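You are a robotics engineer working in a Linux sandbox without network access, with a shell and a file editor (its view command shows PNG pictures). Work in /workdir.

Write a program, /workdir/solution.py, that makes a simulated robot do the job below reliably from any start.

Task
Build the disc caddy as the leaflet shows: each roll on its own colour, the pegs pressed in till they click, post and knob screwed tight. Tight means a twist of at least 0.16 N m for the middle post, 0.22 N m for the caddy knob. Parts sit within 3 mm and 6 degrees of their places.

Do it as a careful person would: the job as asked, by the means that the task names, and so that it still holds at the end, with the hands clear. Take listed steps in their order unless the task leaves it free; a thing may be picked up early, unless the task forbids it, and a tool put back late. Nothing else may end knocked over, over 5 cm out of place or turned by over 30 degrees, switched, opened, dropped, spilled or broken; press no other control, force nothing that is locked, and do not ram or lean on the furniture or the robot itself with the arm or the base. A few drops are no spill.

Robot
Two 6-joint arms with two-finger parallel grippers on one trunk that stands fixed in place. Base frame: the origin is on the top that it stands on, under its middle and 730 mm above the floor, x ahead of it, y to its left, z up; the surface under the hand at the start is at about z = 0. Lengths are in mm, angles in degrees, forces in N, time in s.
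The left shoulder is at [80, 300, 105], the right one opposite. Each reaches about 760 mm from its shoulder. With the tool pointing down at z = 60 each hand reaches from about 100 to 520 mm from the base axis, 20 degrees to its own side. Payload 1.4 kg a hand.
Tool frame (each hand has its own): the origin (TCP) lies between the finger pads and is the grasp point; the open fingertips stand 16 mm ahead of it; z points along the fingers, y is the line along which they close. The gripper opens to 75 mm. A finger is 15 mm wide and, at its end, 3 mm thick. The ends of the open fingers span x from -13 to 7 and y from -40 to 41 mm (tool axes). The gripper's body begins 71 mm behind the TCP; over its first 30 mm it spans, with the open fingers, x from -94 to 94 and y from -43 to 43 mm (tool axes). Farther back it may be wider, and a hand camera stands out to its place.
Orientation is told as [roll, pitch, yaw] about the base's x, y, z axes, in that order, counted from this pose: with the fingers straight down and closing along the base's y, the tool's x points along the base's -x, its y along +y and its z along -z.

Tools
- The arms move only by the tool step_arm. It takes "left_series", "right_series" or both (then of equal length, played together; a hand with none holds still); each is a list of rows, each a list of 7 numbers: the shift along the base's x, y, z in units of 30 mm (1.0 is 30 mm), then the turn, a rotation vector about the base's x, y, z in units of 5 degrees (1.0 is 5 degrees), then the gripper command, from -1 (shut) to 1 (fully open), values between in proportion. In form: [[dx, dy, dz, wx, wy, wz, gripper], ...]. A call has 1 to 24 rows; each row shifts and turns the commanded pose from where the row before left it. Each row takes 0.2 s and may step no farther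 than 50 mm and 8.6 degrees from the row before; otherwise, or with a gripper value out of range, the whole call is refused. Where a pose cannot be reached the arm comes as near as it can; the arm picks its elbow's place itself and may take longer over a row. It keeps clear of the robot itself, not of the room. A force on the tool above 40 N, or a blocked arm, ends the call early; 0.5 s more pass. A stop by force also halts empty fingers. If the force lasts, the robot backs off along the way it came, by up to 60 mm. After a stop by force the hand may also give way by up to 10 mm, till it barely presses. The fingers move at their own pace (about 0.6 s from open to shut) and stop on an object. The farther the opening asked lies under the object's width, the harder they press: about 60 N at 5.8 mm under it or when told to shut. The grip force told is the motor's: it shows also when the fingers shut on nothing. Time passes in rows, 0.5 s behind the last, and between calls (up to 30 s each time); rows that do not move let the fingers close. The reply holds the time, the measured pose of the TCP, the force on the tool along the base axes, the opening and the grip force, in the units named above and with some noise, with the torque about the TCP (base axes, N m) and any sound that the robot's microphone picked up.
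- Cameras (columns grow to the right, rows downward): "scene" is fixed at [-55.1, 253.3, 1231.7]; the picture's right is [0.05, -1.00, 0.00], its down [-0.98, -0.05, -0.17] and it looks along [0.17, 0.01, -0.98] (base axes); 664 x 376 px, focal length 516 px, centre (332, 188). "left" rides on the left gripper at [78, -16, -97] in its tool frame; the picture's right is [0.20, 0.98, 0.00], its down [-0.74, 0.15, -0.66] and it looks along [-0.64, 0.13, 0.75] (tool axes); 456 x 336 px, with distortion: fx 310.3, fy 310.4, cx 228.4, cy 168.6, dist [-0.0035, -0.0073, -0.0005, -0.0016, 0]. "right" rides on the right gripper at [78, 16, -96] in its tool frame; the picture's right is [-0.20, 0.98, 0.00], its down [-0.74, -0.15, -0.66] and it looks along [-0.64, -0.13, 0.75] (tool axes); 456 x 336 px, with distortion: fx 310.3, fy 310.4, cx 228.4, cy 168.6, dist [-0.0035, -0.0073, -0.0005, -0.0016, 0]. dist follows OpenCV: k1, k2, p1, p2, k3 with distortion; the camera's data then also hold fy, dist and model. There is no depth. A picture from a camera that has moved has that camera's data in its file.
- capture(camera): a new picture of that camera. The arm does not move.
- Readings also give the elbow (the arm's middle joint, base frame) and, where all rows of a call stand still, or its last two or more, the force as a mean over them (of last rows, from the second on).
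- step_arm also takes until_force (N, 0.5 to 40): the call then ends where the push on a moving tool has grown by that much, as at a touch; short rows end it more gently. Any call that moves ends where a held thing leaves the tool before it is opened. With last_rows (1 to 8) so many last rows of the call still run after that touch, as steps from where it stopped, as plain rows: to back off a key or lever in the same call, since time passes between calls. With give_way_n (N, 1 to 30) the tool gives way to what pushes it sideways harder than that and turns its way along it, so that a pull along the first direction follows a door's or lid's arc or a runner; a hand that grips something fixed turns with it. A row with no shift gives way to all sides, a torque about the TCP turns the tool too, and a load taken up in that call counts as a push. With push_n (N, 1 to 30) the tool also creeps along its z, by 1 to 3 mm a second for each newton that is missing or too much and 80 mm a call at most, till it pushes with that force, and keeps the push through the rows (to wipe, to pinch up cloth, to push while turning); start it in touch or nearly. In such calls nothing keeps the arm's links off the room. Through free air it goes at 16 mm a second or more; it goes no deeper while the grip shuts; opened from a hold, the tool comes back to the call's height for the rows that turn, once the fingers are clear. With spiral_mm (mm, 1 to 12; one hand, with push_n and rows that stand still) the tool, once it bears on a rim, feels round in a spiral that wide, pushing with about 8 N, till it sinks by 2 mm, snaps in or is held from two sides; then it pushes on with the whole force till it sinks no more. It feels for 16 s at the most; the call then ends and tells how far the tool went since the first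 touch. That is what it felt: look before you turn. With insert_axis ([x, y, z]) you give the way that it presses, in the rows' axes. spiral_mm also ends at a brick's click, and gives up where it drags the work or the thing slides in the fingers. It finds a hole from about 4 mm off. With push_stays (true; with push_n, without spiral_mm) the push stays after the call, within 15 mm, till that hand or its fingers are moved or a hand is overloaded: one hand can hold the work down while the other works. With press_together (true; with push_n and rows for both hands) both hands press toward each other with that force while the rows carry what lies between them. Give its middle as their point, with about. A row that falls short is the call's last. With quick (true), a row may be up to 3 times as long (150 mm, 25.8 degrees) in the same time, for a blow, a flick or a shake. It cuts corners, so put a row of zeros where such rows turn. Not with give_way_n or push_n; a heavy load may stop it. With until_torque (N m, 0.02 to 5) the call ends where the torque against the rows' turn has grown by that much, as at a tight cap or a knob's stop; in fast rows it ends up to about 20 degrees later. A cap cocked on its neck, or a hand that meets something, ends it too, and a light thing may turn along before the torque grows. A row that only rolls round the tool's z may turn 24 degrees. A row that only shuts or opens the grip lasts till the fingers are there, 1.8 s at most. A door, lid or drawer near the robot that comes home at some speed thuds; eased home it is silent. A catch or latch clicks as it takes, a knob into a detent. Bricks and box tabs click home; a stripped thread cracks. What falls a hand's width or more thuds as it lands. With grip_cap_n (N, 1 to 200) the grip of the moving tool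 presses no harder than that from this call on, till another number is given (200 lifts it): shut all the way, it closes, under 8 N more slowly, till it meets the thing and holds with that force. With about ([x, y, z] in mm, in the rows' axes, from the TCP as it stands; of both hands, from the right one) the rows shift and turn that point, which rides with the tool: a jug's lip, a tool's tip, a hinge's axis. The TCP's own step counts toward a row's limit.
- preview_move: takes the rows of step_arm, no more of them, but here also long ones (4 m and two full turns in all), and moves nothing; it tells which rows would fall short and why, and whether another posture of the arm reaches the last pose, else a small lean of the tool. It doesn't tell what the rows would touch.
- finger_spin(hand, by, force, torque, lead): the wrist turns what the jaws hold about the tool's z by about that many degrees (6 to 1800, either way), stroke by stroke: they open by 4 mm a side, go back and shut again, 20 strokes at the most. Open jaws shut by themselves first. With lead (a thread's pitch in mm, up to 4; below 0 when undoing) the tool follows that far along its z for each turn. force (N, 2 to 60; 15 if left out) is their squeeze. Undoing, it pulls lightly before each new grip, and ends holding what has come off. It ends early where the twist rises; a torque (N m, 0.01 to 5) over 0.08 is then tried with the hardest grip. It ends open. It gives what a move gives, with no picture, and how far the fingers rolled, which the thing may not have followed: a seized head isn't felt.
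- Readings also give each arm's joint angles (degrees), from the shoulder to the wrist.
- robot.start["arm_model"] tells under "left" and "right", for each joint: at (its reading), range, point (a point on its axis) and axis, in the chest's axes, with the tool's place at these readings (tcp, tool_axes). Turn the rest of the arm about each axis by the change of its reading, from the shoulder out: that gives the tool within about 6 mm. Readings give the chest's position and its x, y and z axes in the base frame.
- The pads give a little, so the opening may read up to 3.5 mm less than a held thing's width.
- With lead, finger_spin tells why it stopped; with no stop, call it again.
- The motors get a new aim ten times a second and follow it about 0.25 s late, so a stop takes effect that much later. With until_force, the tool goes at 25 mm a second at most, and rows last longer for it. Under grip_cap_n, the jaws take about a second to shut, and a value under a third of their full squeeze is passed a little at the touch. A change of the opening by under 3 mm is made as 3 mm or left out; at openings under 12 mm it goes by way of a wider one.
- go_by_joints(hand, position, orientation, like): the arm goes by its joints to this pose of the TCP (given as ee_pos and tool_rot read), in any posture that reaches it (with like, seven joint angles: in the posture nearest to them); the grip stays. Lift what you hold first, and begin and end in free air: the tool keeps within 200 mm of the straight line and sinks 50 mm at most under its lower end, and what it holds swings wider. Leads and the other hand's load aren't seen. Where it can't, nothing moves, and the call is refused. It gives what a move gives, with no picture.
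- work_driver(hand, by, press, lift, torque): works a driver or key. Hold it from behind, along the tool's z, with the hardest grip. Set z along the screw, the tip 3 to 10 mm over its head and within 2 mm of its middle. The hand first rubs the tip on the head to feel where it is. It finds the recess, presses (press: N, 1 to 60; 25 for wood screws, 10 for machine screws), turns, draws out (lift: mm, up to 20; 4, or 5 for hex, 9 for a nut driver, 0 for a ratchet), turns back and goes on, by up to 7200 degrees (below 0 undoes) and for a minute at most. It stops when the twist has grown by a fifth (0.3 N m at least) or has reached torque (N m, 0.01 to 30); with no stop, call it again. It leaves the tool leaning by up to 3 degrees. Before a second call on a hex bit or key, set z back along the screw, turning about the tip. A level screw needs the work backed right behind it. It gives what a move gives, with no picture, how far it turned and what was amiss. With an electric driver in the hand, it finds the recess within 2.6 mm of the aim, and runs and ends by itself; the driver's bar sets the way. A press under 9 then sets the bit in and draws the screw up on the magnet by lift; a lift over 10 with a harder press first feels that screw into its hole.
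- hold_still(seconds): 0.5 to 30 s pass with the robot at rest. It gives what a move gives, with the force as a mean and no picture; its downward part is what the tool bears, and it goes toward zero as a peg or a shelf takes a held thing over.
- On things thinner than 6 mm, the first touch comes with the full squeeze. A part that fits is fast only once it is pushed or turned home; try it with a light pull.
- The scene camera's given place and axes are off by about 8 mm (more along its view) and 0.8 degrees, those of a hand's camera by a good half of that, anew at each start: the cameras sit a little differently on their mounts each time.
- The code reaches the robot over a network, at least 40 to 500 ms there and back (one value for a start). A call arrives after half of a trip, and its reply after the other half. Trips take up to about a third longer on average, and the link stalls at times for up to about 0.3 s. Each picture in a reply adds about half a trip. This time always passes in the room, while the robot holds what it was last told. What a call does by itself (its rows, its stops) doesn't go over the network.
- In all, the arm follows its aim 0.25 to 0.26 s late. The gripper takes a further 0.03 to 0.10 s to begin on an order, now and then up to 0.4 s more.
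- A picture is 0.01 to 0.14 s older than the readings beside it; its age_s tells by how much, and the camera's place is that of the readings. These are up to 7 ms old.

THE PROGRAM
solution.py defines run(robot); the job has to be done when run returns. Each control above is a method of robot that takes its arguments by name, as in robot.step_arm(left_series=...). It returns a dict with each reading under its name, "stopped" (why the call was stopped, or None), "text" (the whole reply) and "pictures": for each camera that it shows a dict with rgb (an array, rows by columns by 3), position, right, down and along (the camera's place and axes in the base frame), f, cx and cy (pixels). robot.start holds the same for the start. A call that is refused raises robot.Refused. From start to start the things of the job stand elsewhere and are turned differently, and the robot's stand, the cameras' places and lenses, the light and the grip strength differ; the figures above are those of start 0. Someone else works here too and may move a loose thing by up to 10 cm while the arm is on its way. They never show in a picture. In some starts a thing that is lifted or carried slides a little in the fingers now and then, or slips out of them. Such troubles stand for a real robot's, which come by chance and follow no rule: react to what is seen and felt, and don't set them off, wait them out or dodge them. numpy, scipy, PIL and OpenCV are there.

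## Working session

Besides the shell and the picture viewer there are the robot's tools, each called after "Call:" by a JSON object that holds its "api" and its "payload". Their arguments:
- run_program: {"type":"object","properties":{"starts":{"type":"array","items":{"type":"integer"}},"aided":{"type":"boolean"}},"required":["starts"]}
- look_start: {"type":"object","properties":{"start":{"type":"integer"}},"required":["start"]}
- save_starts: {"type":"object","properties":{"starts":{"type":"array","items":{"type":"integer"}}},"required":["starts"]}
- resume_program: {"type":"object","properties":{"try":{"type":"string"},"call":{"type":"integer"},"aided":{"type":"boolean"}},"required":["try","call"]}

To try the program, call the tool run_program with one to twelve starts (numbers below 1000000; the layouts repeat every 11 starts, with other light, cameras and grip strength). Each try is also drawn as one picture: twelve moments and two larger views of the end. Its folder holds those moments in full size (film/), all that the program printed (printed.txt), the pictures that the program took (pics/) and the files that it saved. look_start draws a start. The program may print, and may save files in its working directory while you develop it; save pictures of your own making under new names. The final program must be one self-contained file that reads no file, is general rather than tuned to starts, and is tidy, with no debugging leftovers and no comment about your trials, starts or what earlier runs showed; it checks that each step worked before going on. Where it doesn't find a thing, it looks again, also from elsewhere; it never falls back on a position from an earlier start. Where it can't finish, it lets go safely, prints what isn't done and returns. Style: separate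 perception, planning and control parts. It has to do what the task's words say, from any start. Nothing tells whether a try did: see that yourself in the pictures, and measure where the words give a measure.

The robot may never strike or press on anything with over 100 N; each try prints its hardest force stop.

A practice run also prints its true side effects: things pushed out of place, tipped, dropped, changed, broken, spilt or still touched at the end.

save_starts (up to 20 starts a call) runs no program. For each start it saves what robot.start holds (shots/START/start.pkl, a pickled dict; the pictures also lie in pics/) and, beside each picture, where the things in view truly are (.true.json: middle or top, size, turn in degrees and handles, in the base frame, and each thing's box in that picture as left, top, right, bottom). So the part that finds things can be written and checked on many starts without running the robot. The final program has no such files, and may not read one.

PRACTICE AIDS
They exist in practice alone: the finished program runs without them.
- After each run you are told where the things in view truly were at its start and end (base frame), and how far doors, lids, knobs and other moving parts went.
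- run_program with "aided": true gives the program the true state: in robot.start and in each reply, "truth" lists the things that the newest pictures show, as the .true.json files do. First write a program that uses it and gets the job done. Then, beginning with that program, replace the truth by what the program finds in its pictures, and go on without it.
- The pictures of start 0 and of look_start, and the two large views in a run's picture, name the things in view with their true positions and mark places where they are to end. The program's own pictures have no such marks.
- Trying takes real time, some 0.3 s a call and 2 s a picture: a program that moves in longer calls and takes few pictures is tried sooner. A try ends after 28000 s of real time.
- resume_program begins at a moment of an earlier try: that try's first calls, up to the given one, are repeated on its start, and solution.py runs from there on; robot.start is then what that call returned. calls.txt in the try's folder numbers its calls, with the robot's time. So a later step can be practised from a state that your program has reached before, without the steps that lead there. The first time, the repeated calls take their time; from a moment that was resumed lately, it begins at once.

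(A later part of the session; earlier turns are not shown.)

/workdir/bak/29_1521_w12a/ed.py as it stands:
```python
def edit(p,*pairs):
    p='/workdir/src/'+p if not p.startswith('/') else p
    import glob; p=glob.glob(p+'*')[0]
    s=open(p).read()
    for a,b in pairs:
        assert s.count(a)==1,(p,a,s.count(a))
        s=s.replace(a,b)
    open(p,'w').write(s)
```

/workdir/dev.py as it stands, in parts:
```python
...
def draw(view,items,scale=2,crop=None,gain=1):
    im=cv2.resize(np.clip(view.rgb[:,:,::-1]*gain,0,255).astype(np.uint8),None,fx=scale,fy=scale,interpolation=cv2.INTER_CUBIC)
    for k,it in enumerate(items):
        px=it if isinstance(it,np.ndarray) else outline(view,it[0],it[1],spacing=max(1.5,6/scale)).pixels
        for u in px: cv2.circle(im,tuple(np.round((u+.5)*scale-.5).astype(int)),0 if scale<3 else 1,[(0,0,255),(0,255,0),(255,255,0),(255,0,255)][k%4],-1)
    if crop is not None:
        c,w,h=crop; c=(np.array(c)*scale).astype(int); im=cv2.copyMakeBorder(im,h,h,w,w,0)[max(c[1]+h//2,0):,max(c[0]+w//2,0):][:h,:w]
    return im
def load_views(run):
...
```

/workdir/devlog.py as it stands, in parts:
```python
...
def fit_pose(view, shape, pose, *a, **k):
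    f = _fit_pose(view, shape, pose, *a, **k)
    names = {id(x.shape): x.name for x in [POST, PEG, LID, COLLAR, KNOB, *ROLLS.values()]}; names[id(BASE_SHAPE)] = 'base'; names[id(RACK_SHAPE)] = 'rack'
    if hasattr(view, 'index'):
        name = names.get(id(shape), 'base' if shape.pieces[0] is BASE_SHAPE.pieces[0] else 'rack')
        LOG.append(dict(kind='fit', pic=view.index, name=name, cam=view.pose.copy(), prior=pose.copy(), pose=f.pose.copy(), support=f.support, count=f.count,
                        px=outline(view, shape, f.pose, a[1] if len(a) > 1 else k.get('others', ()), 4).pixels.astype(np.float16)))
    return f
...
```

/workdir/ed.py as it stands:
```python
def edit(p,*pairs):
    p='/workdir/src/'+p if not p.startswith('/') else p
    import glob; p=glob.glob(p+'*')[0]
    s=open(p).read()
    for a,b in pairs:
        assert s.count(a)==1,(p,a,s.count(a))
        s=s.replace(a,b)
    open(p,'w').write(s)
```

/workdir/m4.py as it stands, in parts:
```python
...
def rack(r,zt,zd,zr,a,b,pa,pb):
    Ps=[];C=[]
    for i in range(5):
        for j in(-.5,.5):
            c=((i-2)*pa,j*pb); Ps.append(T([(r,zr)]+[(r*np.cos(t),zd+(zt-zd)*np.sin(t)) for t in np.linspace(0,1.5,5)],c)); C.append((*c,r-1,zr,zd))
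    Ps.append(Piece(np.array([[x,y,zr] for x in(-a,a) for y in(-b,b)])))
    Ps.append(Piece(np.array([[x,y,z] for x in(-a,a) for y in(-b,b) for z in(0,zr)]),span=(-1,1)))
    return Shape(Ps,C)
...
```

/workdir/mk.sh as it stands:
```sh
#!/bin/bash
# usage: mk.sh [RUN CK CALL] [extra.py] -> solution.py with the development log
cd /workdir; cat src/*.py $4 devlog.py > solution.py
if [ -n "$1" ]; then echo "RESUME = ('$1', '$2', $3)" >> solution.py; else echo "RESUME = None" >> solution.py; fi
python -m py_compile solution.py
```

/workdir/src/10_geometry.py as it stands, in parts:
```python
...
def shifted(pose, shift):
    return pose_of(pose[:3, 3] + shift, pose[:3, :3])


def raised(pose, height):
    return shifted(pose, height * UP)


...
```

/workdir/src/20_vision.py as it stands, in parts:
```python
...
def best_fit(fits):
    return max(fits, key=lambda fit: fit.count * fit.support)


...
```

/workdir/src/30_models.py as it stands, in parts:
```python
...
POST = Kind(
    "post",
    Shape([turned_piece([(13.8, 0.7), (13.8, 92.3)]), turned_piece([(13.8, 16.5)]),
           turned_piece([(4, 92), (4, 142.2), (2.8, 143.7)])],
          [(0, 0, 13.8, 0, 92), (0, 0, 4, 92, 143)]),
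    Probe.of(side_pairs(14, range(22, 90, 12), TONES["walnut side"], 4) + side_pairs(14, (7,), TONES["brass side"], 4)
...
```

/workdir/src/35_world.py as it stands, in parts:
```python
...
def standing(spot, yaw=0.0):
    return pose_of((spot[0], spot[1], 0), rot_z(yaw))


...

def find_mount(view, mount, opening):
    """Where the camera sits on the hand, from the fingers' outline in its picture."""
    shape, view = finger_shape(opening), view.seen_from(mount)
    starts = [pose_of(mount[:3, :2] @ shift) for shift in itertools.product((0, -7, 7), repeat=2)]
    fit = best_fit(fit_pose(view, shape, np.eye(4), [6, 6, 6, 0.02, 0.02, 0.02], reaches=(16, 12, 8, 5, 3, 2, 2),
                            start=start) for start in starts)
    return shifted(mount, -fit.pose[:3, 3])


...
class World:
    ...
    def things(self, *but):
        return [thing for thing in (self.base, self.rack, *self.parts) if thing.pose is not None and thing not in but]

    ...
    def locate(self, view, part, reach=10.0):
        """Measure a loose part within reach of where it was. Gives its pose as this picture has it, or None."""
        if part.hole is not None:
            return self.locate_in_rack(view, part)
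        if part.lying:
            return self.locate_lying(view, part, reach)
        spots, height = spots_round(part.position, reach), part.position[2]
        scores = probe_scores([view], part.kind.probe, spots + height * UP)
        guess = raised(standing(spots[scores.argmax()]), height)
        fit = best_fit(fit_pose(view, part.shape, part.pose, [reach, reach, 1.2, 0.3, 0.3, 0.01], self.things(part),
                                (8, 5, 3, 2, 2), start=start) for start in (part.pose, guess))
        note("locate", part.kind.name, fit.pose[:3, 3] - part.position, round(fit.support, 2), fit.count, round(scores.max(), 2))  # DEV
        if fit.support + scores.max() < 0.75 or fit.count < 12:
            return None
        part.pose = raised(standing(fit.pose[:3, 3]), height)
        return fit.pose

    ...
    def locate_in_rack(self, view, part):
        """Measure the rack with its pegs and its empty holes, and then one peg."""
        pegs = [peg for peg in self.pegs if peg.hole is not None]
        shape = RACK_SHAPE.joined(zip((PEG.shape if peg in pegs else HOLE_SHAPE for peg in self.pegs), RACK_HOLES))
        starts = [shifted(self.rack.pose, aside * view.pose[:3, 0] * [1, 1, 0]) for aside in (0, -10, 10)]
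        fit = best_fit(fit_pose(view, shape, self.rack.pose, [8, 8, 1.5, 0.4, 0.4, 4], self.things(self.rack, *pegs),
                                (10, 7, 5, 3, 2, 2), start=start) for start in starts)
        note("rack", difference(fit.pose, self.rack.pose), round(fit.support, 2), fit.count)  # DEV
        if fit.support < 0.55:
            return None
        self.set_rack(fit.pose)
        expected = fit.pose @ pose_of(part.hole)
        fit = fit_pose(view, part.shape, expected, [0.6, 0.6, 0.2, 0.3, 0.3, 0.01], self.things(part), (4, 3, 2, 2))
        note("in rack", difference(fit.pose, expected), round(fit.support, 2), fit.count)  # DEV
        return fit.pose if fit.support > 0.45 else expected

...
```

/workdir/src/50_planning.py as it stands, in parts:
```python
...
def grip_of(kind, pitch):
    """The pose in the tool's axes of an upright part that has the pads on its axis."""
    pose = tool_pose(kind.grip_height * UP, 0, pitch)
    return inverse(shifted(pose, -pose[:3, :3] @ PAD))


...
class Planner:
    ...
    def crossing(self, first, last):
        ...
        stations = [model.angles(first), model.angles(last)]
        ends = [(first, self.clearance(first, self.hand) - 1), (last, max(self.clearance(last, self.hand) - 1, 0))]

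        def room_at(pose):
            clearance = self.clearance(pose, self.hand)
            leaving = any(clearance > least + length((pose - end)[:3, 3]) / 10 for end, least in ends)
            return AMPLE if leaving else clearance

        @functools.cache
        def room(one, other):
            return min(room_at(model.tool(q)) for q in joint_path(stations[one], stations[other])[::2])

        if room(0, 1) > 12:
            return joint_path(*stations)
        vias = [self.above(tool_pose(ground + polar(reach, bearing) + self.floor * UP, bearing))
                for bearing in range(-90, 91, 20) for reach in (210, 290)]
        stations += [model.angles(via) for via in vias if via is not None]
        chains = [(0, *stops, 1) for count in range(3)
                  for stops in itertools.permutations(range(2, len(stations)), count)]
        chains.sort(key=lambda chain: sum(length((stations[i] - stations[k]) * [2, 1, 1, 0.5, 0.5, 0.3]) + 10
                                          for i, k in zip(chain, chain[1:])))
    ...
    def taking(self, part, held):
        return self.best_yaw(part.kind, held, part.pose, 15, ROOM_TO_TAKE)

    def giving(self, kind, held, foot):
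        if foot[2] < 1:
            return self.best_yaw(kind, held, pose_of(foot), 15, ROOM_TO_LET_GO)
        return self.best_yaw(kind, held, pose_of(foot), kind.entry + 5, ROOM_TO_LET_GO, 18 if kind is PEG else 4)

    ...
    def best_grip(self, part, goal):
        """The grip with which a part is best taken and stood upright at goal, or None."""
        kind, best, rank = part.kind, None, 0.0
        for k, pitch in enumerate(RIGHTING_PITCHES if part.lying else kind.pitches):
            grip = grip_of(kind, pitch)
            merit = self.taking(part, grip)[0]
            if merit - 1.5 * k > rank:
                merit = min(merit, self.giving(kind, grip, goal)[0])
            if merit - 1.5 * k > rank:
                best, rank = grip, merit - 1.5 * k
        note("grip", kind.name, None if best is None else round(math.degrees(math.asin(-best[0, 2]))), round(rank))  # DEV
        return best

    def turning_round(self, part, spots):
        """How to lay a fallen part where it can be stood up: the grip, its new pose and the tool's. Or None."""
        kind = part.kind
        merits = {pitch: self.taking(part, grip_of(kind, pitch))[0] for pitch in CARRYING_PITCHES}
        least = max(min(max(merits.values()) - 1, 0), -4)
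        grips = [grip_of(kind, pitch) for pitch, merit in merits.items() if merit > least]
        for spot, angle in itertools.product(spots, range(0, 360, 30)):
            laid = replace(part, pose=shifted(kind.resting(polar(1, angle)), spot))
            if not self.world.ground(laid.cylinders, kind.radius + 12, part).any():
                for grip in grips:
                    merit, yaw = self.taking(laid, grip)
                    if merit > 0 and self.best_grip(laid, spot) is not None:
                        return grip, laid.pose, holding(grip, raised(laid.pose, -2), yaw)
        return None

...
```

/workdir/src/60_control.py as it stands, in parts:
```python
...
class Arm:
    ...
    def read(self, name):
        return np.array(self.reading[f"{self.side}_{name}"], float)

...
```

```bash
cd /workdir && grep -n -E "  ! step" runs/061_start115/notes.txt | grep -v -E "snap|torque grew" | cut -c1-260; n=$(grep -n -E "  ! step.*(force|40)" runs/061_start115/notes.txt | head -1 | cut -d: -f1); sed -n "$((n-25)),$((n+14))p" runs/061_start115/notes.txt | cut -c1-220; echo ------; sed -n '/TROUBLE the white/,/===== peg/p' runs/061_start96/notes.txt | grep -v -E "settle|  ! preview" | cut -c1-200 | head -90
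cat > t88.py <<'EOF'
exec(open('dev.py').read())
start,LOG,V=load_views('061_start115')
post=standing((441,-86),0)
ims=[draw(V[k],[(POST.shape,post)],scale=1.5) for k in (19,20,35,36)]
cv2.imwrite('tmp/a.png',np.vstack([np.hstack(ims[:2]),np.hstack(ims[2:])]))
EOF
python3 t88.py
```

```text
886:[985 p155 t1351]   ! step_arm ['stopped in row 6 (left hand): the force on the tool passed its limit at 40 N (the readings are from after the stop); the commanded pose is now the measured one']
[949 p153 t1263]   settle [-0.31  0.87  0.41] 0.23
[951 p153 t1271] stroke 11 False False -119 [0.03 0.1  0.11] [-4.6 -2.1  0.3] 34.9
[954 p154 t1276] base [-0.13 -0.08  0.52  0.31  0.15  0.07] 0.82 486
[954 p154 t1276] seated knob [ 0.4   0.48  2.29  0.12 -1.16  0.01] 0.95 126
[954 p154 t1276]   settle [ 0.29 -2.44  0.8 ] 0.69
[955 p154 t1277]   settle [-0.01 -0.4   0.23] 0.28
[957 p154 t1284] stroke 12 False False -120 [0.07 0.02 0.1 ] [-1.8 -1.8  1.1] 34.9
[959 p154 t1289]   settle [-1.35  0.01  1.2 ] 0.61
[960 p154 t1290]   settle [-0.77  0.5   0.86] 0.17
[962 p154 t1297] stroke 13 False False -120 [0.07 0.05 0.09] [-0.9 -1.2  0.9] 34.6
[964 p154 t1302]   settle [1.46 1.34 1.76] 0.81
[965 p154 t1303]   settle [-0.04  0.81 -0.64] 0.16
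[967 p154 t1311] stroke 14 False False -120 [0.   0.06 0.07] [-1.1 -1.5 -0.6] 34.4
[970 p155 t1316] base [ 0.03  0.29  0.57  0.37  0.13 -0.02] 0.82 495
[970 p155 t1316] seated knob [-0.25  0.27  1.11 -0.3   0.    0.  ] 0.82 106
[970 p155 t1316]   settle [ 0.91 -2.32 -1.39] 0.58
[971 p155 t1318]   settle [ 0.92 -0.56  1.09] 0.35
[972 p155 t1318]   settle [ 0.73 -0.58  0.27] 0.53
[974 p155 t1326] stroke 15 False False -119 [-0.06  0.2   0.11] [ 0.3 -1.   0.3] 34.9
[976 p155 t1331]   settle [0.13 1.58 0.56] 0.32
[977 p155 t1332]   settle [-0.12 -0.77  0.66] 0.14
[979 p155 t1339] stroke 16 False False -120 [0.   0.18 0.1 ] [-0.3 -0.9 -0.2] 34.6
[981 p155 t1344]   settle [ 1.98 -1.97  0.39] 0.59
[982 p155 t1345]   settle [ 1.19 -0.57  0.46] 0.25
[983 p155 t1346]   settle [-0.77  0.36  1.08] 0.32
[985 p155 t1351]   ! step_arm ['stopped in row 6 (left hand): the force on the tool passed its limit at 40 N (the readings are from after the stop); the commanded pose is now the measured one']
[985 p155 t1351] stroke 17 False True -36 [ 0.07  0.05 -0.04] [-0.3 -0.1  0.8] 34.7
[988 p156 t1354] base [-0.17 -0.02  0.65  0.25  0.18 -0.36] 0.79 500
[988 p156 t1354] seated knob [-0.34  0.4   0.1   0.46 -0.06  0.  ] 0.93 120
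[988 p156 t1354]   settle [-0.09  0.15 -0.27] 0.42
[1005 p156 t1380] twists [0.01 0.04 0.13 0.09 0.11 0.15 0.15 0.21 0.21 0.25 0.27 0.32 0.37 0.39 0.42 0.49]
[1005 p156 t1380] stroke 18 True False -40 [0.18 0.07 0.49] [ 1.  -2.5  3. ] 34.0
[1006 p156 t1380] CHECKPOINT 19 call 1006
[1009 p156 t1385] real 1354.5338542461395 cpu 86.287640095
------
[299 p57 t532] TROUBLE the white roll is not where it was
[308 p60 t549] search white roll [(51.0, 85.0, 0.0, 0.73), (71.0, 107.0, 0.0, 0.15)]
[357 p60 t549] grip white roll None 0
[406 p60 t549] grip white roll None 0
[455 p60 t549] grip white roll None 0
[504 p60 t549] grip white roll None 0
[553 p60 t549] grip white roll None 0
[602 p60 t549] grip white roll None 0
[651 p60 t549] grip white roll None 0
[700 p60 t549] grip white roll None 0
[749 p60 t549] grip white roll None 0
[798 p60 t549] grip white roll None 0
[847 p60 t549] grip white roll None 0
[896 p60 t549] grip white roll None 0
[945 p60 t549] grip white roll None 0
[994 p60 t549] grip white roll None 0
[1043 p60 t549] grip white roll None 0
[1092 p60 t549] grip white roll None 0
[1141 p60 t549] grip white roll None 0
[1190 p60 t549] grip white roll None 0
[1239 p60 t549] grip white roll None 0
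[1288 p60 t549] grip white roll None 0
[1337 p60 t549] grip white roll None 0
[1386 p60 t549] grip white roll None 0
[1435 p60 t549] grip white roll None 0
[1484 p60 t549] grip white roll None 0
[1533 p60 t549] grip white roll None 0
[1582 p60 t549] grip white roll None 0
[1601 p68 t1082] calibrated right 8 [ 0.21  0.74 -0.81 -1.24  0.45 -1.51 -0.03  0.08 -0.07  0.5   0.01  0.26] [288.62 154.94  -0.03] [6.68 4.52 0.58 1.56 2.68 3.2  5.49 0.48]
[1604 p68 t1082] grip white roll -24 24
[1604 p68 t1082] grip white roll 8 37
[1610 p69 t1099] locate white roll [1.73 2.25 0.61] 0.89 170 0.5
[1613 p70 t1104] locate white roll [-2.54 -1.83  2.36] 0.85 227 0.33
[1615 p71 t1107] locate white roll [-0.77  0.11  2.47] 0.87 286 0.35
[1615 p71 t1107] grasp miss 3.6951677024905134 [ 0.49 -0.11  0.24]
[1619 p72 t1110] locate white roll [1.04 0.   2.52] 0.89 282 0.36
[1619 p72 t1110] grasp miss 1.1610577410439038 [-0.09  0.11 -0.11]
[1621 p72 t1114] opening 49.1 18.9 held [-16.7    0.04  44.87]
[1626 p73 t1122] held white roll [-0.9   0.02 -0.72 -0.01 -0.44 -0.  ] 0.85 198 [-2.12 -0.14 -0.8   0.14 -1.86  0.01] 0.83 190
[1630 p73 t1128] down 3 [0.88 1.13 2.5 ] [0.2 0.5 2.2]
[1631 p73 t1130] down -6 [-0.48  0.56  0.09] [3.9 2.1 7.4]
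[1634 p74 t1132] locate white roll [-0.39 -0.22  0.25] 0.83 239 0.32
[1636 p74 t1138] grip white roll 8 37
[1639 p75 t1145] locate white roll [2.91 0.11 0.19] 0.92 166 0.66
[1642 p76 t1149] locate white roll [-0.53  1.59 -0.42] 0.94 291 0.5
[1644 p77 t1152] locate white roll [ 0.89  0.01 -0.67] 0.92 360 0.49
[1644 p77 t1152] grasp miss 5.760866682191384 [-0.47 -0.18 -0.24]
[1648 p78 t1156] locate white roll [-0.44 -0.27 -0.23] 0.89 363 0.46
[1648 p78 t1156] grasp miss 0.9972443122905883 [ 0.1  -0.05 -0.12]
[1650 p78 t1159] opening 49.1 19.3 held [ 5.1  -0.05 48.11]
[1651 p78 t1160] bring white roll 37 twist -15
[1655 p79 t1167] held white roll [ 0.92  0.03  0.39  0.16  0.27 -0.  ] 0.94 305 [ 0.92  0.02  0.38  0.17  0.26 -0.  ] 0.94 305
[1655 p79 t1167] base [ 0.5  -0.71 -1.23 -0.44 -0.12 -0.86] 0.83 373
[1657 p80 t1169] held white roll [ 0.94  0.05  0.44  0.08  0.35 -0.  ] 0.94 305 [ 0.97  0.05  0.42  0.08  0.37 -0.  ] 0.94 305
[1657 p80 t1169] base [ 0.13  0.05 -1.85 -0.43 -0.22 -0.01] 0.82 305
[1660 p80 t1173] aligned 1.0 [ 0.27  0.02 17.02]
[1661 p80 t1175] down 7 [-0.62  1.51  6.34] [ 0.7 -1.4 -0.3]
[1662 p80 t1176] down 2 [0.12 1.26 1.05] [ 0.  -1.4  0.2]
[1663 p80 t1178] down -2.5 [0.13 1.12 0.84] [-2.5  1.2  1.3]
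[1666 p81 t1180] base [-0.61  0.25 -1.24 -0.05  0.27  0.14] 0.89 359
[1666 p81 t1180] seated white roll [ 0.1   1.03  0.75 -0.05 -0.05 -0.  ] 0.91 309
[1666 p81 t1180] CHECKPOINT 6 call 1666
[1666 p81 t1180] grip peg 0 36
[1666 p81 t1180] ===== peg
```

View /workdir/tmp/a.png

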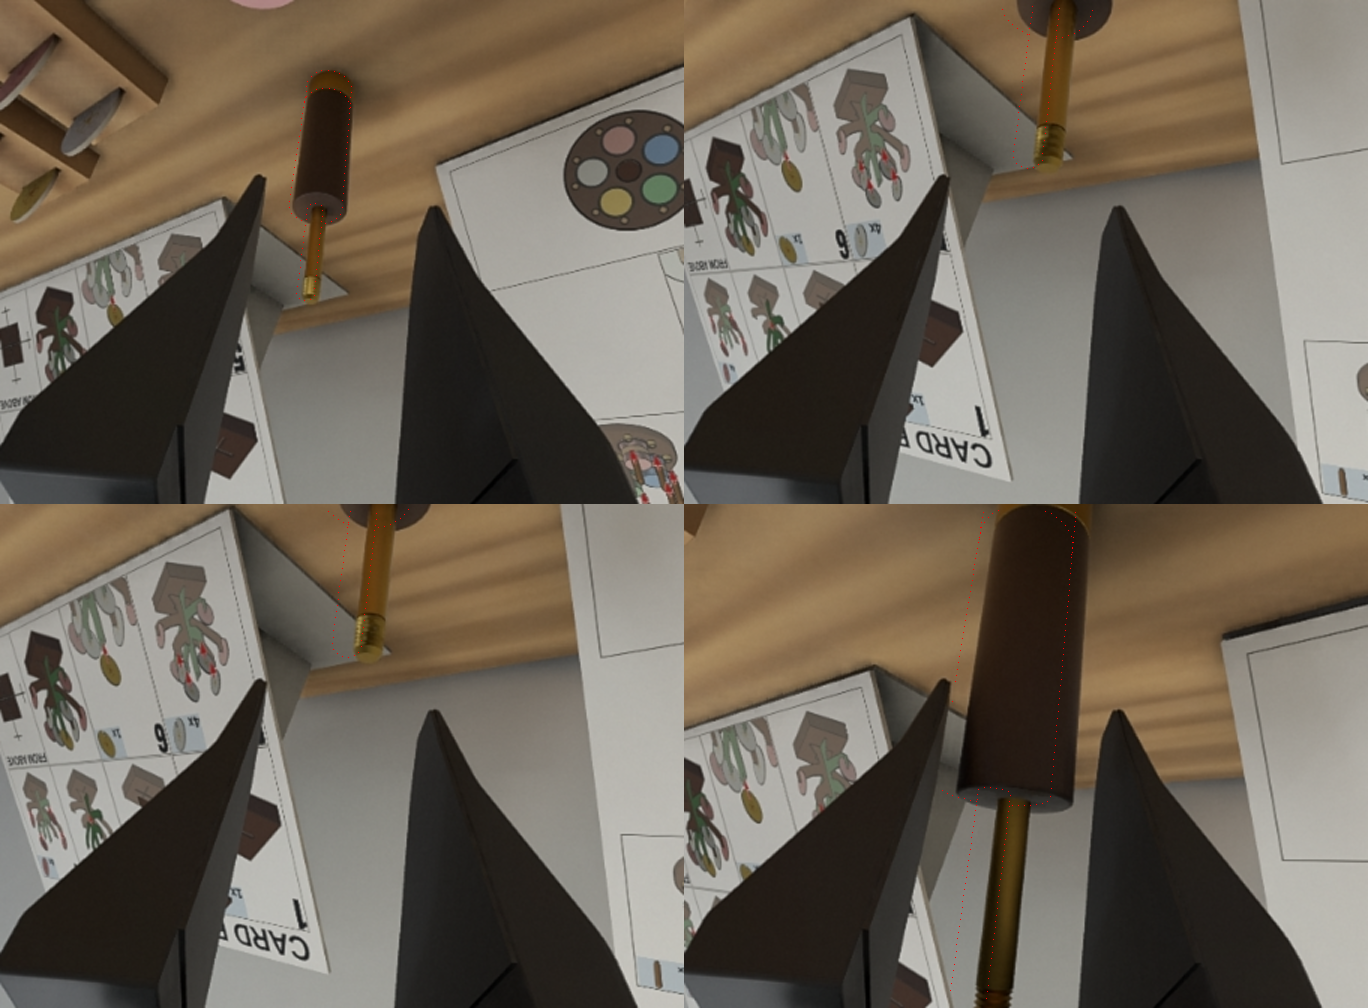

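```bash
cd /workdir && cat > e5.py <<'EOF'
from ed import edit
edit('35',('''        guess = raised(standing(spots[scores.argmax()]), height)
        fit = best_fit(fit_pose(view, part.shape, part.pose, [reach, reach, 1.2, 0.3, 0.3, 0.01], self.things(part),
                                (8, 5, 3, 2, 2), start=start) for start in (part.pose, guess))
''','''        starts = [raised(standing(spots[scores.argmax()]), height), *abreast(view, part.pose, 5)]
        fit = best_fit(fit_pose(view, part.shape, part.pose, [reach, reach, 1.2, 0.3, 0.3, 0.01], self.things(part),
                                (8, 5, 3, 2, 2), start=start) for start in starts)
'''),
('''        starts = [shifted(self.rack.pose, aside * view.pose[:3, 0] * [1, 1, 0]) for aside in (0, -10, 10)]
        fit = best_fit(fit_pose(view, shape, self.rack.pose, [8, 8, 1.5, 0.4, 0.4, 4], self.things(self.rack, *pegs),
                                (10, 7, 5, 3, 2, 2), start=start) for start in starts)
''','''        fit = best_fit(fit_pose(view, shape, self.rack.pose, [8, 8, 1.5, 0.4, 0.4, 4], self.things(self.rack, *pegs),
                                (10, 7, 5, 3, 2, 2), start=start) for start in abreast(view, self.rack.pose, 10))
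'''),
('''def find_mount(''','''def abreast(view, pose, distance):
    """A pose, and the same to its left and right in a picture."""
    return [shifted(pose, aside * view.pose[:3, 0] * [1, 1, 0]) for aside in (0, -distance, distance)]


def find_mount('''))
edit('50',('''    def giving(self''','''    @functools.cache
    def taking_merit(self, part, pitch):
        return self.taking(part, grip_of(part.kind, pitch))[0]

    def giving(self'''),
('''            grip = grip_of(kind, pitch)
            merit = self.taking(part, grip)[0]
''','''            grip, merit = grip_of(kind, pitch), self.taking_merit(part, pitch)
'''),
('''self.taking(part, grip_of(kind, pitch))[0] for pitch in CARRYING''','''self.taking_merit(part, pitch) for pitch in CARRYING'''))
EOF
python3 e5.py; cat > t88.py <<'EOF'
exec(open('dev.py').read())
start,LOG,V=load_views('061_start115')
for e in LOG:
    if e['kind']=='step_arm' and 983<=e['n']<=986:
        print({k:(v if k not in('args',) else None) for k,v in e.items() if k not in ('meta',)})
        print()
EOF
python3 t88.py | cut -c1-1800; sed -n 1,80p devlog.py
```

```text
{'kind': 'step_arm', 'n': 983, 'pic': 155, 'args': None, 'r': {'stopped': None, 'text': "time: 1346.1\nleft_ee_pos: [298.0, 257.1, 189.1]\nleft_tool_rot: [2.7, -25.0, 48.9]\nleft_ft_force: [-3.5, 0.9, -3.7]\nleft_wrist_torque: [0.01, 0.08, 0.06]\nleft_opening: 51.7\nleft_finger_force: 0.0\nleft_joint angles: [17.5, -8.5, 0.0, 97.2, 83.4, 113.9, 65.3]\nleft_elbow: [42.0, 306.0, 365.9]\nright_ee_pos: [193.7, -436.0, 265.5]\nright_tool_rot: [-0.4, -31.0, -44.8]\nright_ft_force: [-0.1, -0.8, 0.6]\nright_wrist_torque: [-0.02, -0.02, 0.02]\nright_opening: 75.0\nright_finger_force: 0.0\nright_joint angles: [-45.3, -26.2, 0.0, 92.8, 82.4, 90.1, -0.4]\nright_elbow: [-7.8, -230.9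, 342.0]\nleft joints allow a turn about the tool's z of: [200.0, -50.0]\nchest position: [0.0, 0.0, 105.2]\nchest axes: [[1.0, 0.0, 0.0], [0.0, 1.0, 0.0], [0.0, 0.0, 1.0]]", 'time': 1346.1, 'left_ee_pos': [298.0, 257.1, 189.1], 'left_tool_rot': [2.7, -25.0, 48.9], 'left_ft_force': [-3.5, 0.9, -3.7], 'left_wrist_torque': [0.01, 0.08, 0.06], 'left_opening': 51.7, 'left_finger_force': 0.0, 'left_joint angles': [17.5, -8.5, 0.0, 97.2, 83.4, 113.9, 65.3], 'left_elbow': [42.0, 306.0, 365.9], 'right_ee_pos': [193.7, -436.0, 265.5], 'right_tool_rot': [-0.4, -31.0, -44.8], 'right_ft_force': [-0.1, -0.8, 0.6], 'right_wrist_torque': [-0.02, -0.02, 0.02], 'right_opening': 75.0, 'right_finger_force': 0.0, 'right_joint angles': [-45.3, -26.2, 0.0, 92.8, 82.4, 90.1, -0.4], 'right_elbow': [-7.8, -230.9, 342.0], "left joints allow a turn about the tool's z of": [200.0, -50.0], 'chest position': [0.0, 0.0, 105.2], 'chest axes': [[1.0, 0.0, 0.0], [0.0, 1.0, 0.0], [0.0, 0.0, 1.0]]}}

{'kind': 'step_arm', 'n': 984, 'pic': 155, 'args': None, 'r': {'stopped': None, 'text': "time: 1348.1\nleft_ee_pos: [298.0, 257.3, 189.4]\nleft_tool_rot: [2.8, -25.0, 48.7]\nleft_ft_force: [-0.7, 0.2, -0.1]\nleft_mean force: [-0.02, -0.32, 0.29]\nleft_wrist_torque: [-0.03, -0.05, 0.0]\nleft_opening: 34.9\nleft_finger_force: 16.8\nleft_joint angles: [17.5, -8.5, 0.0, 97.1, 83.4, 114.0, 65.1]\nleft_elbow: [42.0, 306.0, 365.9]\nright_ee_pos: [193.6, -436.0, 265.5]\nright_tool_rot: [-0.4, -31.0, -44.9]\nright_ft_force: [0.5, 0.0, 1.2]\nright_mean force: [0.11, 0.08, -0.03]\nright_wrist_torque: [0.0, 0.0, 0.0]\nright_opening: 75.0\nright_finger_force: 0.2\nright_joint angles: [-45.3, -26.2, 0.0, 92.8, 82.4, 90.1, -0.4]\nright_elbow: [-7.8, -230.9, 342.0]\nleft joints allow a turn about the tool's z of: [200.0, -50.0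]\nchest position: [0.0, 0.0, 105.2]\nchest axes: [[1.0, 0.0, 0.0], [0.0, 1.0, 0.0], [0.0, 0.0, 1.0]]", 'time': 1348.1, 'left_ee_pos': [298.0, 257.3, 189.4], 'left_tool_rot': [2.8, -25.0, 48.7], 'left_ft_force': [-0.7, 0.2, -0.1], 'left_mean force': [-0.02, -0.32, 0.29], 'left_wrist_torque': [-0.03, -0.05, 0.0], 'left_opening': 34.9, 'left_finger_force': 16.8, 'left_joint angles': [17.5, -8.5, 0.0, 97.1, 83.4, 114.0, 65.1], 'left_elbow': [42.0, 306.0, 365.9], 'right_ee_pos': [193.6, -436.0, 265.5], 'right_tool_rot': [-0.4, -31.0, -44.9], 'right_ft_force': [0.5, 0.0, 1.2], 'right_mean force': [0.11, 0.08, -0.03], 'right_wrist_torque': [0.0, 0.0, 0.0], 'right_opening': 75.0, 'right_finger_force': 0.2, 'right_joint angles': [-45.3, -26.2, 0.0, 92.8, 82.4, 90.1, -0.4], 'right_elbow': [-7.8, -230.9, 342.0], "left joints allow a turn about the tool's z of": [200.0, -50.0], 'chest position': [0.0, 0.0, 105.2], 'chest axes': [[1.0, 0.0, 0.0], [0.0, 1.0, 0.0], [0.0, 0.0, 1

{'kind': 'step_arm', 'n': 985, 'pic': 155, 'args': None, 'r': {'stopped': 'stopped in row 6 (left hand): the force on the tool passed its limit at 40 N (the readings are from after the stop); the commanded pose is now the measured one', 'text': "time: 1351.4\nleft_ee_pos: [295.1, 259.9, 188.7]\nleft_tool_rot: [2.3, -23.3, 13.4]\nleft_ft_force: [-0.3, -0.1, 0.8]\nleft_wrist_torque: [0.07, 0.05, -0.04]\nleft_opening: 34.7\nleft_finger_force: 15.4\nleft_joint angles: [13.9, -15.2, 0.0, 103.2, 72.1, 102.5, 25.5]\nleft_elbow: [11.9, 311.9, 360.0]\nright_ee_pos: [193.6, -436.0, 265.5]\nright_tool_rot: [-0.4, -31.0, -44.9]\nright_ft_force: [-1.2, -1.0, -0.2]\nright_wrist_torque: [-0.02, 0.0, 0.02]\nright_opening: 75.0\nright_finger_force: 0.0\nright_joint angles: [-45.3, -26.2, 0.0, 92.8, 82.4, 90.1, -0.4]\nright_elbow: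 [-7.8, -230.9, 342.0]\nleft joints allow a turn about the tool's z of: [160.0, -90.0]\nchest position: [0.0, 0.0, 105.2]\nchest axes: [[1.0, 0.0, 0.0], [0.0, 1.0, 0.0], [0.0, 0.0, 1.0]]\nstops so far: 1, the hardest at 40 N\nstopped in row 6 (left hand): the force on the tool passed its limit at 40 N (the readings are from after the stop); the commanded pose is now the measured one", 'time': 1351.4, 'left_ee_pos': [295.1, 259.9, 188.7], 'left_tool_rot': [2.3, -23.3, 13.4], 'left_ft_force': [-0.3, -0.1, 0.8], 'left_wrist_torque': [0.07, 0.05, -0.04], 'left_opening': 34.7, 'left_finger_force': 15.4, 'left_joint angles': [13.9, -15.2, 0.0, 103.2, 72.1, 102.5, 25.5], 'left_elbow': [11.9, 311.9, 360.0], 'right_ee_pos': [193.6, -436.0, 265.5], 'right_tool_rot': [-0.4, -31.0, -44.9], 'right_ft_force': [-1.2, -1.0, -0.2], 'right_wrist_torque': [-0.02, 0.0, 0.02], 'right_opening': 75.0, 'right_finger_force': 0.0, 'right_joint angles': [-45.3, -26.2, 0.0, 92.8, 82.4, 90.

{'kind': 'step_arm', 'n': 986, 'pic': 155, 'args': None, 'r': {'stopped': None, 'text': "time: 1352.4\nleft_ee_pos: [295.2, 260.4, 188.7]\nleft_tool_rot: [2.3, -23.2, 13.4]\nleft_ft_force: [-1.3, 0.3, -0.6]\nleft_mean force: [-0.25, -0.49, -0.46]\nleft_wrist_torque: [0.01, 0.02, 0.0]\nleft_opening: 51.7\nleft_finger_force: 0.1\nleft_joint angles: [13.8, -15.2, 0.0, 103.2, 72.1, 102.4, 25.4]\nleft_elbow: [11.9, 311.9, 360.0]\nright_ee_pos: [193.6, -436.0, 265.5]\nright_tool_rot: [-0.4, -31.0, -44.9]\nright_ft_force: [0.0, 0.0, 0.2]\nright_mean force: [-0.04, 0.04, 0.3]\nright_wrist_torque: [0.0, 0.01, 0.01]\nright_opening: 75.0\nright_finger_force: 0.0\nright_joint angles: [-45.3, -26.2, 0.0, 92.8, 82.4, 90.1, -0.4]\nright_elbow: [-7.8, -230.9, 342.0]\nleft joints allow a turn about the tool's z of: [160.0, -90.0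]\nchest position: [0.0, 0.0, 105.2]\nchest axes: [[1.0, 0.0, 0.0], [0.0, 1.0, 0.0], [0.0, 0.0, 1.0]]\nstops so far: 1, the hardest at 40 N", 'time': 1352.4, 'left_ee_pos': [295.2, 260.4, 188.7], 'left_tool_rot': [2.3, -23.2, 13.4], 'left_ft_force': [-1.3, 0.3, -0.6], 'left_mean force': [-0.25, -0.49, -0.46], 'left_wrist_torque': [0.01, 0.02, 0.0], 'left_opening': 51.7, 'left_finger_force': 0.1, 'left_joint angles': [13.8, -15.2, 0.0, 103.2, 72.1, 102.4, 25.4], 'left_elbow': [11.9, 311.9, 360.0], 'right_ee_pos': [193.6, -436.0, 265.5], 'right_tool_rot': [-0.4, -31.0, -44.9], 'right_ft_force': [0.0, 0.0, 0.2], 'right_mean force': [-0.04, 0.04, 0.3], 'right_wrist_torque': [0.0, 0.01, 0.01], 'right_opening': 75.0, 'right_finger_force': 0.0, 'right_joint angles': [-45.3, -26.2, 0.0, 92.8, 82.4, 90.1, -0.4], 'right_elbow': [-7.8, -230.9, 342.0], "left joints allow a turn about the tool's z of": [160.0, -90.0], 'chest position': [0.0, 0.0, 105.2], 'chest axes': [[1.0, 



# ---- development log (not part of the final program)
import pickle as _pk, traceback as _tb, time as _time
LOG = []
NOTES = open('notes.txt', 'w')
def note(*a):
    with np.printoptions(precision=2, suppress=True, linewidth=200):
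        print(f'[{_Proxy.calls + _Proxy.base} p{_Proxy.pics} t{_Proxy.t:.0f}]', *a, file=NOTES, flush=True)
def peaks(scores, spots, apart, count):
    """The indices of the best spots that lie apart."""
    scores, found = scores.copy(), []
    while len(found) < count and scores.max() > 0:
        found.append(int(scores.argmax()))
        scores[np.linalg.norm(spots - spots[found[-1]], axis=1) < apart] = 0
    return found
class _Proxy:
    calls = 0; pics = 0; t = 0; base = 0
    def __init__(s, r): s._r = r
    def __getattr__(s, n):
        a = getattr(s._r, n)
        if not callable(a) or isinstance(a, type): return a
        def f(**k):
            _Proxy.calls += 1
            r = a(**k); _Proxy.t = r.get('time', _Proxy.t)
            if n == 'capture': _Proxy.pics += 1
            LOG.append(dict(kind=n, n=_Proxy.calls, pic=_Proxy.pics, args=k, r={x: y for x, y in r.items() if x != 'pictures'},
                            meta={c: {x: y for x, y in p.items() if x != 'rgb'} for c, p in (r.get('pictures') or {}).items()}))
            ex = [l for l in r.get('text', '').split('\n') if l and not l.startswith(('left_', 'right_', 'chest', 'time', 'left joints', 'right joints', 'stops so far'))]
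            if n != 'capture' and (ex or r.get('stopped')): note('  !', n, ex)
            return r
        return f
_look = Arm.look
def _logged_look(self):
    v = _look(self); v.index = _Proxy.pics
    LOG.append(dict(kind='view', pic=v.index, side=self.side, angles=v.angles, pose=v.pose.copy(), opening=self.opening, mount=self.model.mount, errors=self.model.errors))
    return v
Arm.look = _logged_look
_fit_pose = fit_pose
def fit_pose(view, shape, pose, *a, **k):
    f = _fit_pose(view, shape, pose, *a, **k)
    names = {id(x.shape): x.name for x in [POST, PEG, LID, COLLAR, KNOB, *ROLLS.values()]}; names[id(BASE_SHAPE)] = 'base'; names[id(RACK_SHAPE)] = 'rack'
    if hasattr(view, 'index'):
        name = names.get(id(shape), 'base' if shape.pieces[0] is BASE_SHAPE.pieces[0] else 'rack')
        LOG.append(dict(kind='fit', pic=view.index, name=name, cam=view.pose.copy(), prior=pose.copy(), pose=f.pose.copy(), support=f.support, count=f.count,
                        px=outline(view, shape, f.pose, a[1] if len(a) > 1 else k.get('others', ()), 4).pixels.astype(np.float16)))
    return f
_run = run
def run(robot):
    t0 = _time.time()
    try: _run(_Proxy(robot))
    except Exception:
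        note(_tb.format_exc()); print(_tb.format_exc()[-120:])
        import gc
        for o in gc.get_objects():
            if type(o) is Job: checkpoint(o, 'crash'); break
    finally:
        note('real', _time.time() - t0, 'cpu', _time.process_time())
        _pk.dump((robot.start, LOG), open('log.pkl', 'wb'))
def checkpoint(job, name, **extra):
    arms = [job.builder.arm, job.helper.arm]; robot = job.robot; readings = [a.reading for a in arms]; job.robot = None
    for a in arms: a.robot = None; a.reading = {k: v for k, v in a.reading.items() if k != 'pictures'}
    class P(_pk.Pickler):
        def persistent_id(s, o): return o.__name__ if isinstance(o, type) and globals().get(o.__name__) is o and o.__module__ == Job.__module__ else None
    with open(f'ck_{name}.pkl', 'wb') as f: P(f).dump((job, extra))
    job.robot = robot
    for a, d in zip(arms, readings): a.robot = robot; a.reading = d
    note('CHECKPOINT', name, 'call', _Proxy.calls + _Proxy.base)
def restore(robot, run, name):
    class U(_pk.Unpickler):
        def persistent_load(s, n): return globals()[n]
    job, extra = U(open(f'/workdir/runs/{run}/ck_{name}.pkl', 'rb')).load()
    kinds = {k.name: k for k in [POST, PEG, LID, COLLAR, KNOB, *ROLLS.values()]}
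    for p in job.world.parts: p.kind = kinds[p.kind.name]; p.shape = p.kind.shape
    job.world.base.shape = BASE_SHAPE; job.world.rack.shape = RACK_SHAPE; job.robot = robot
    job.world.room.__dict__.setdefault('berth', 12.0)
    for a in (job.builder.arm, job.helper.arm): a.robot = robot; a.reading = robot.start
    return job, extra
_Job = Job.__init__
def _job_init(s, robot):
```

```bash
cd /workdir && ./mk.sh && python3 fake.py 0,1 2>&1 | tail -5
```

```text
0 t 910 calls 444 pv 74 cpu 51 {'joint': (1.6, 'pink roll', 90), 'hand': (7.9, 'collar', 390), 'load': (8.1, 'peg', 236)}
1 t 919 calls 443 pv 115 cpu 52 {'joint': (1.7, 'green roll', 125), 'hand': (8.0, 'collar', 395), 'load': (8.1, 'peg', 219)}
```

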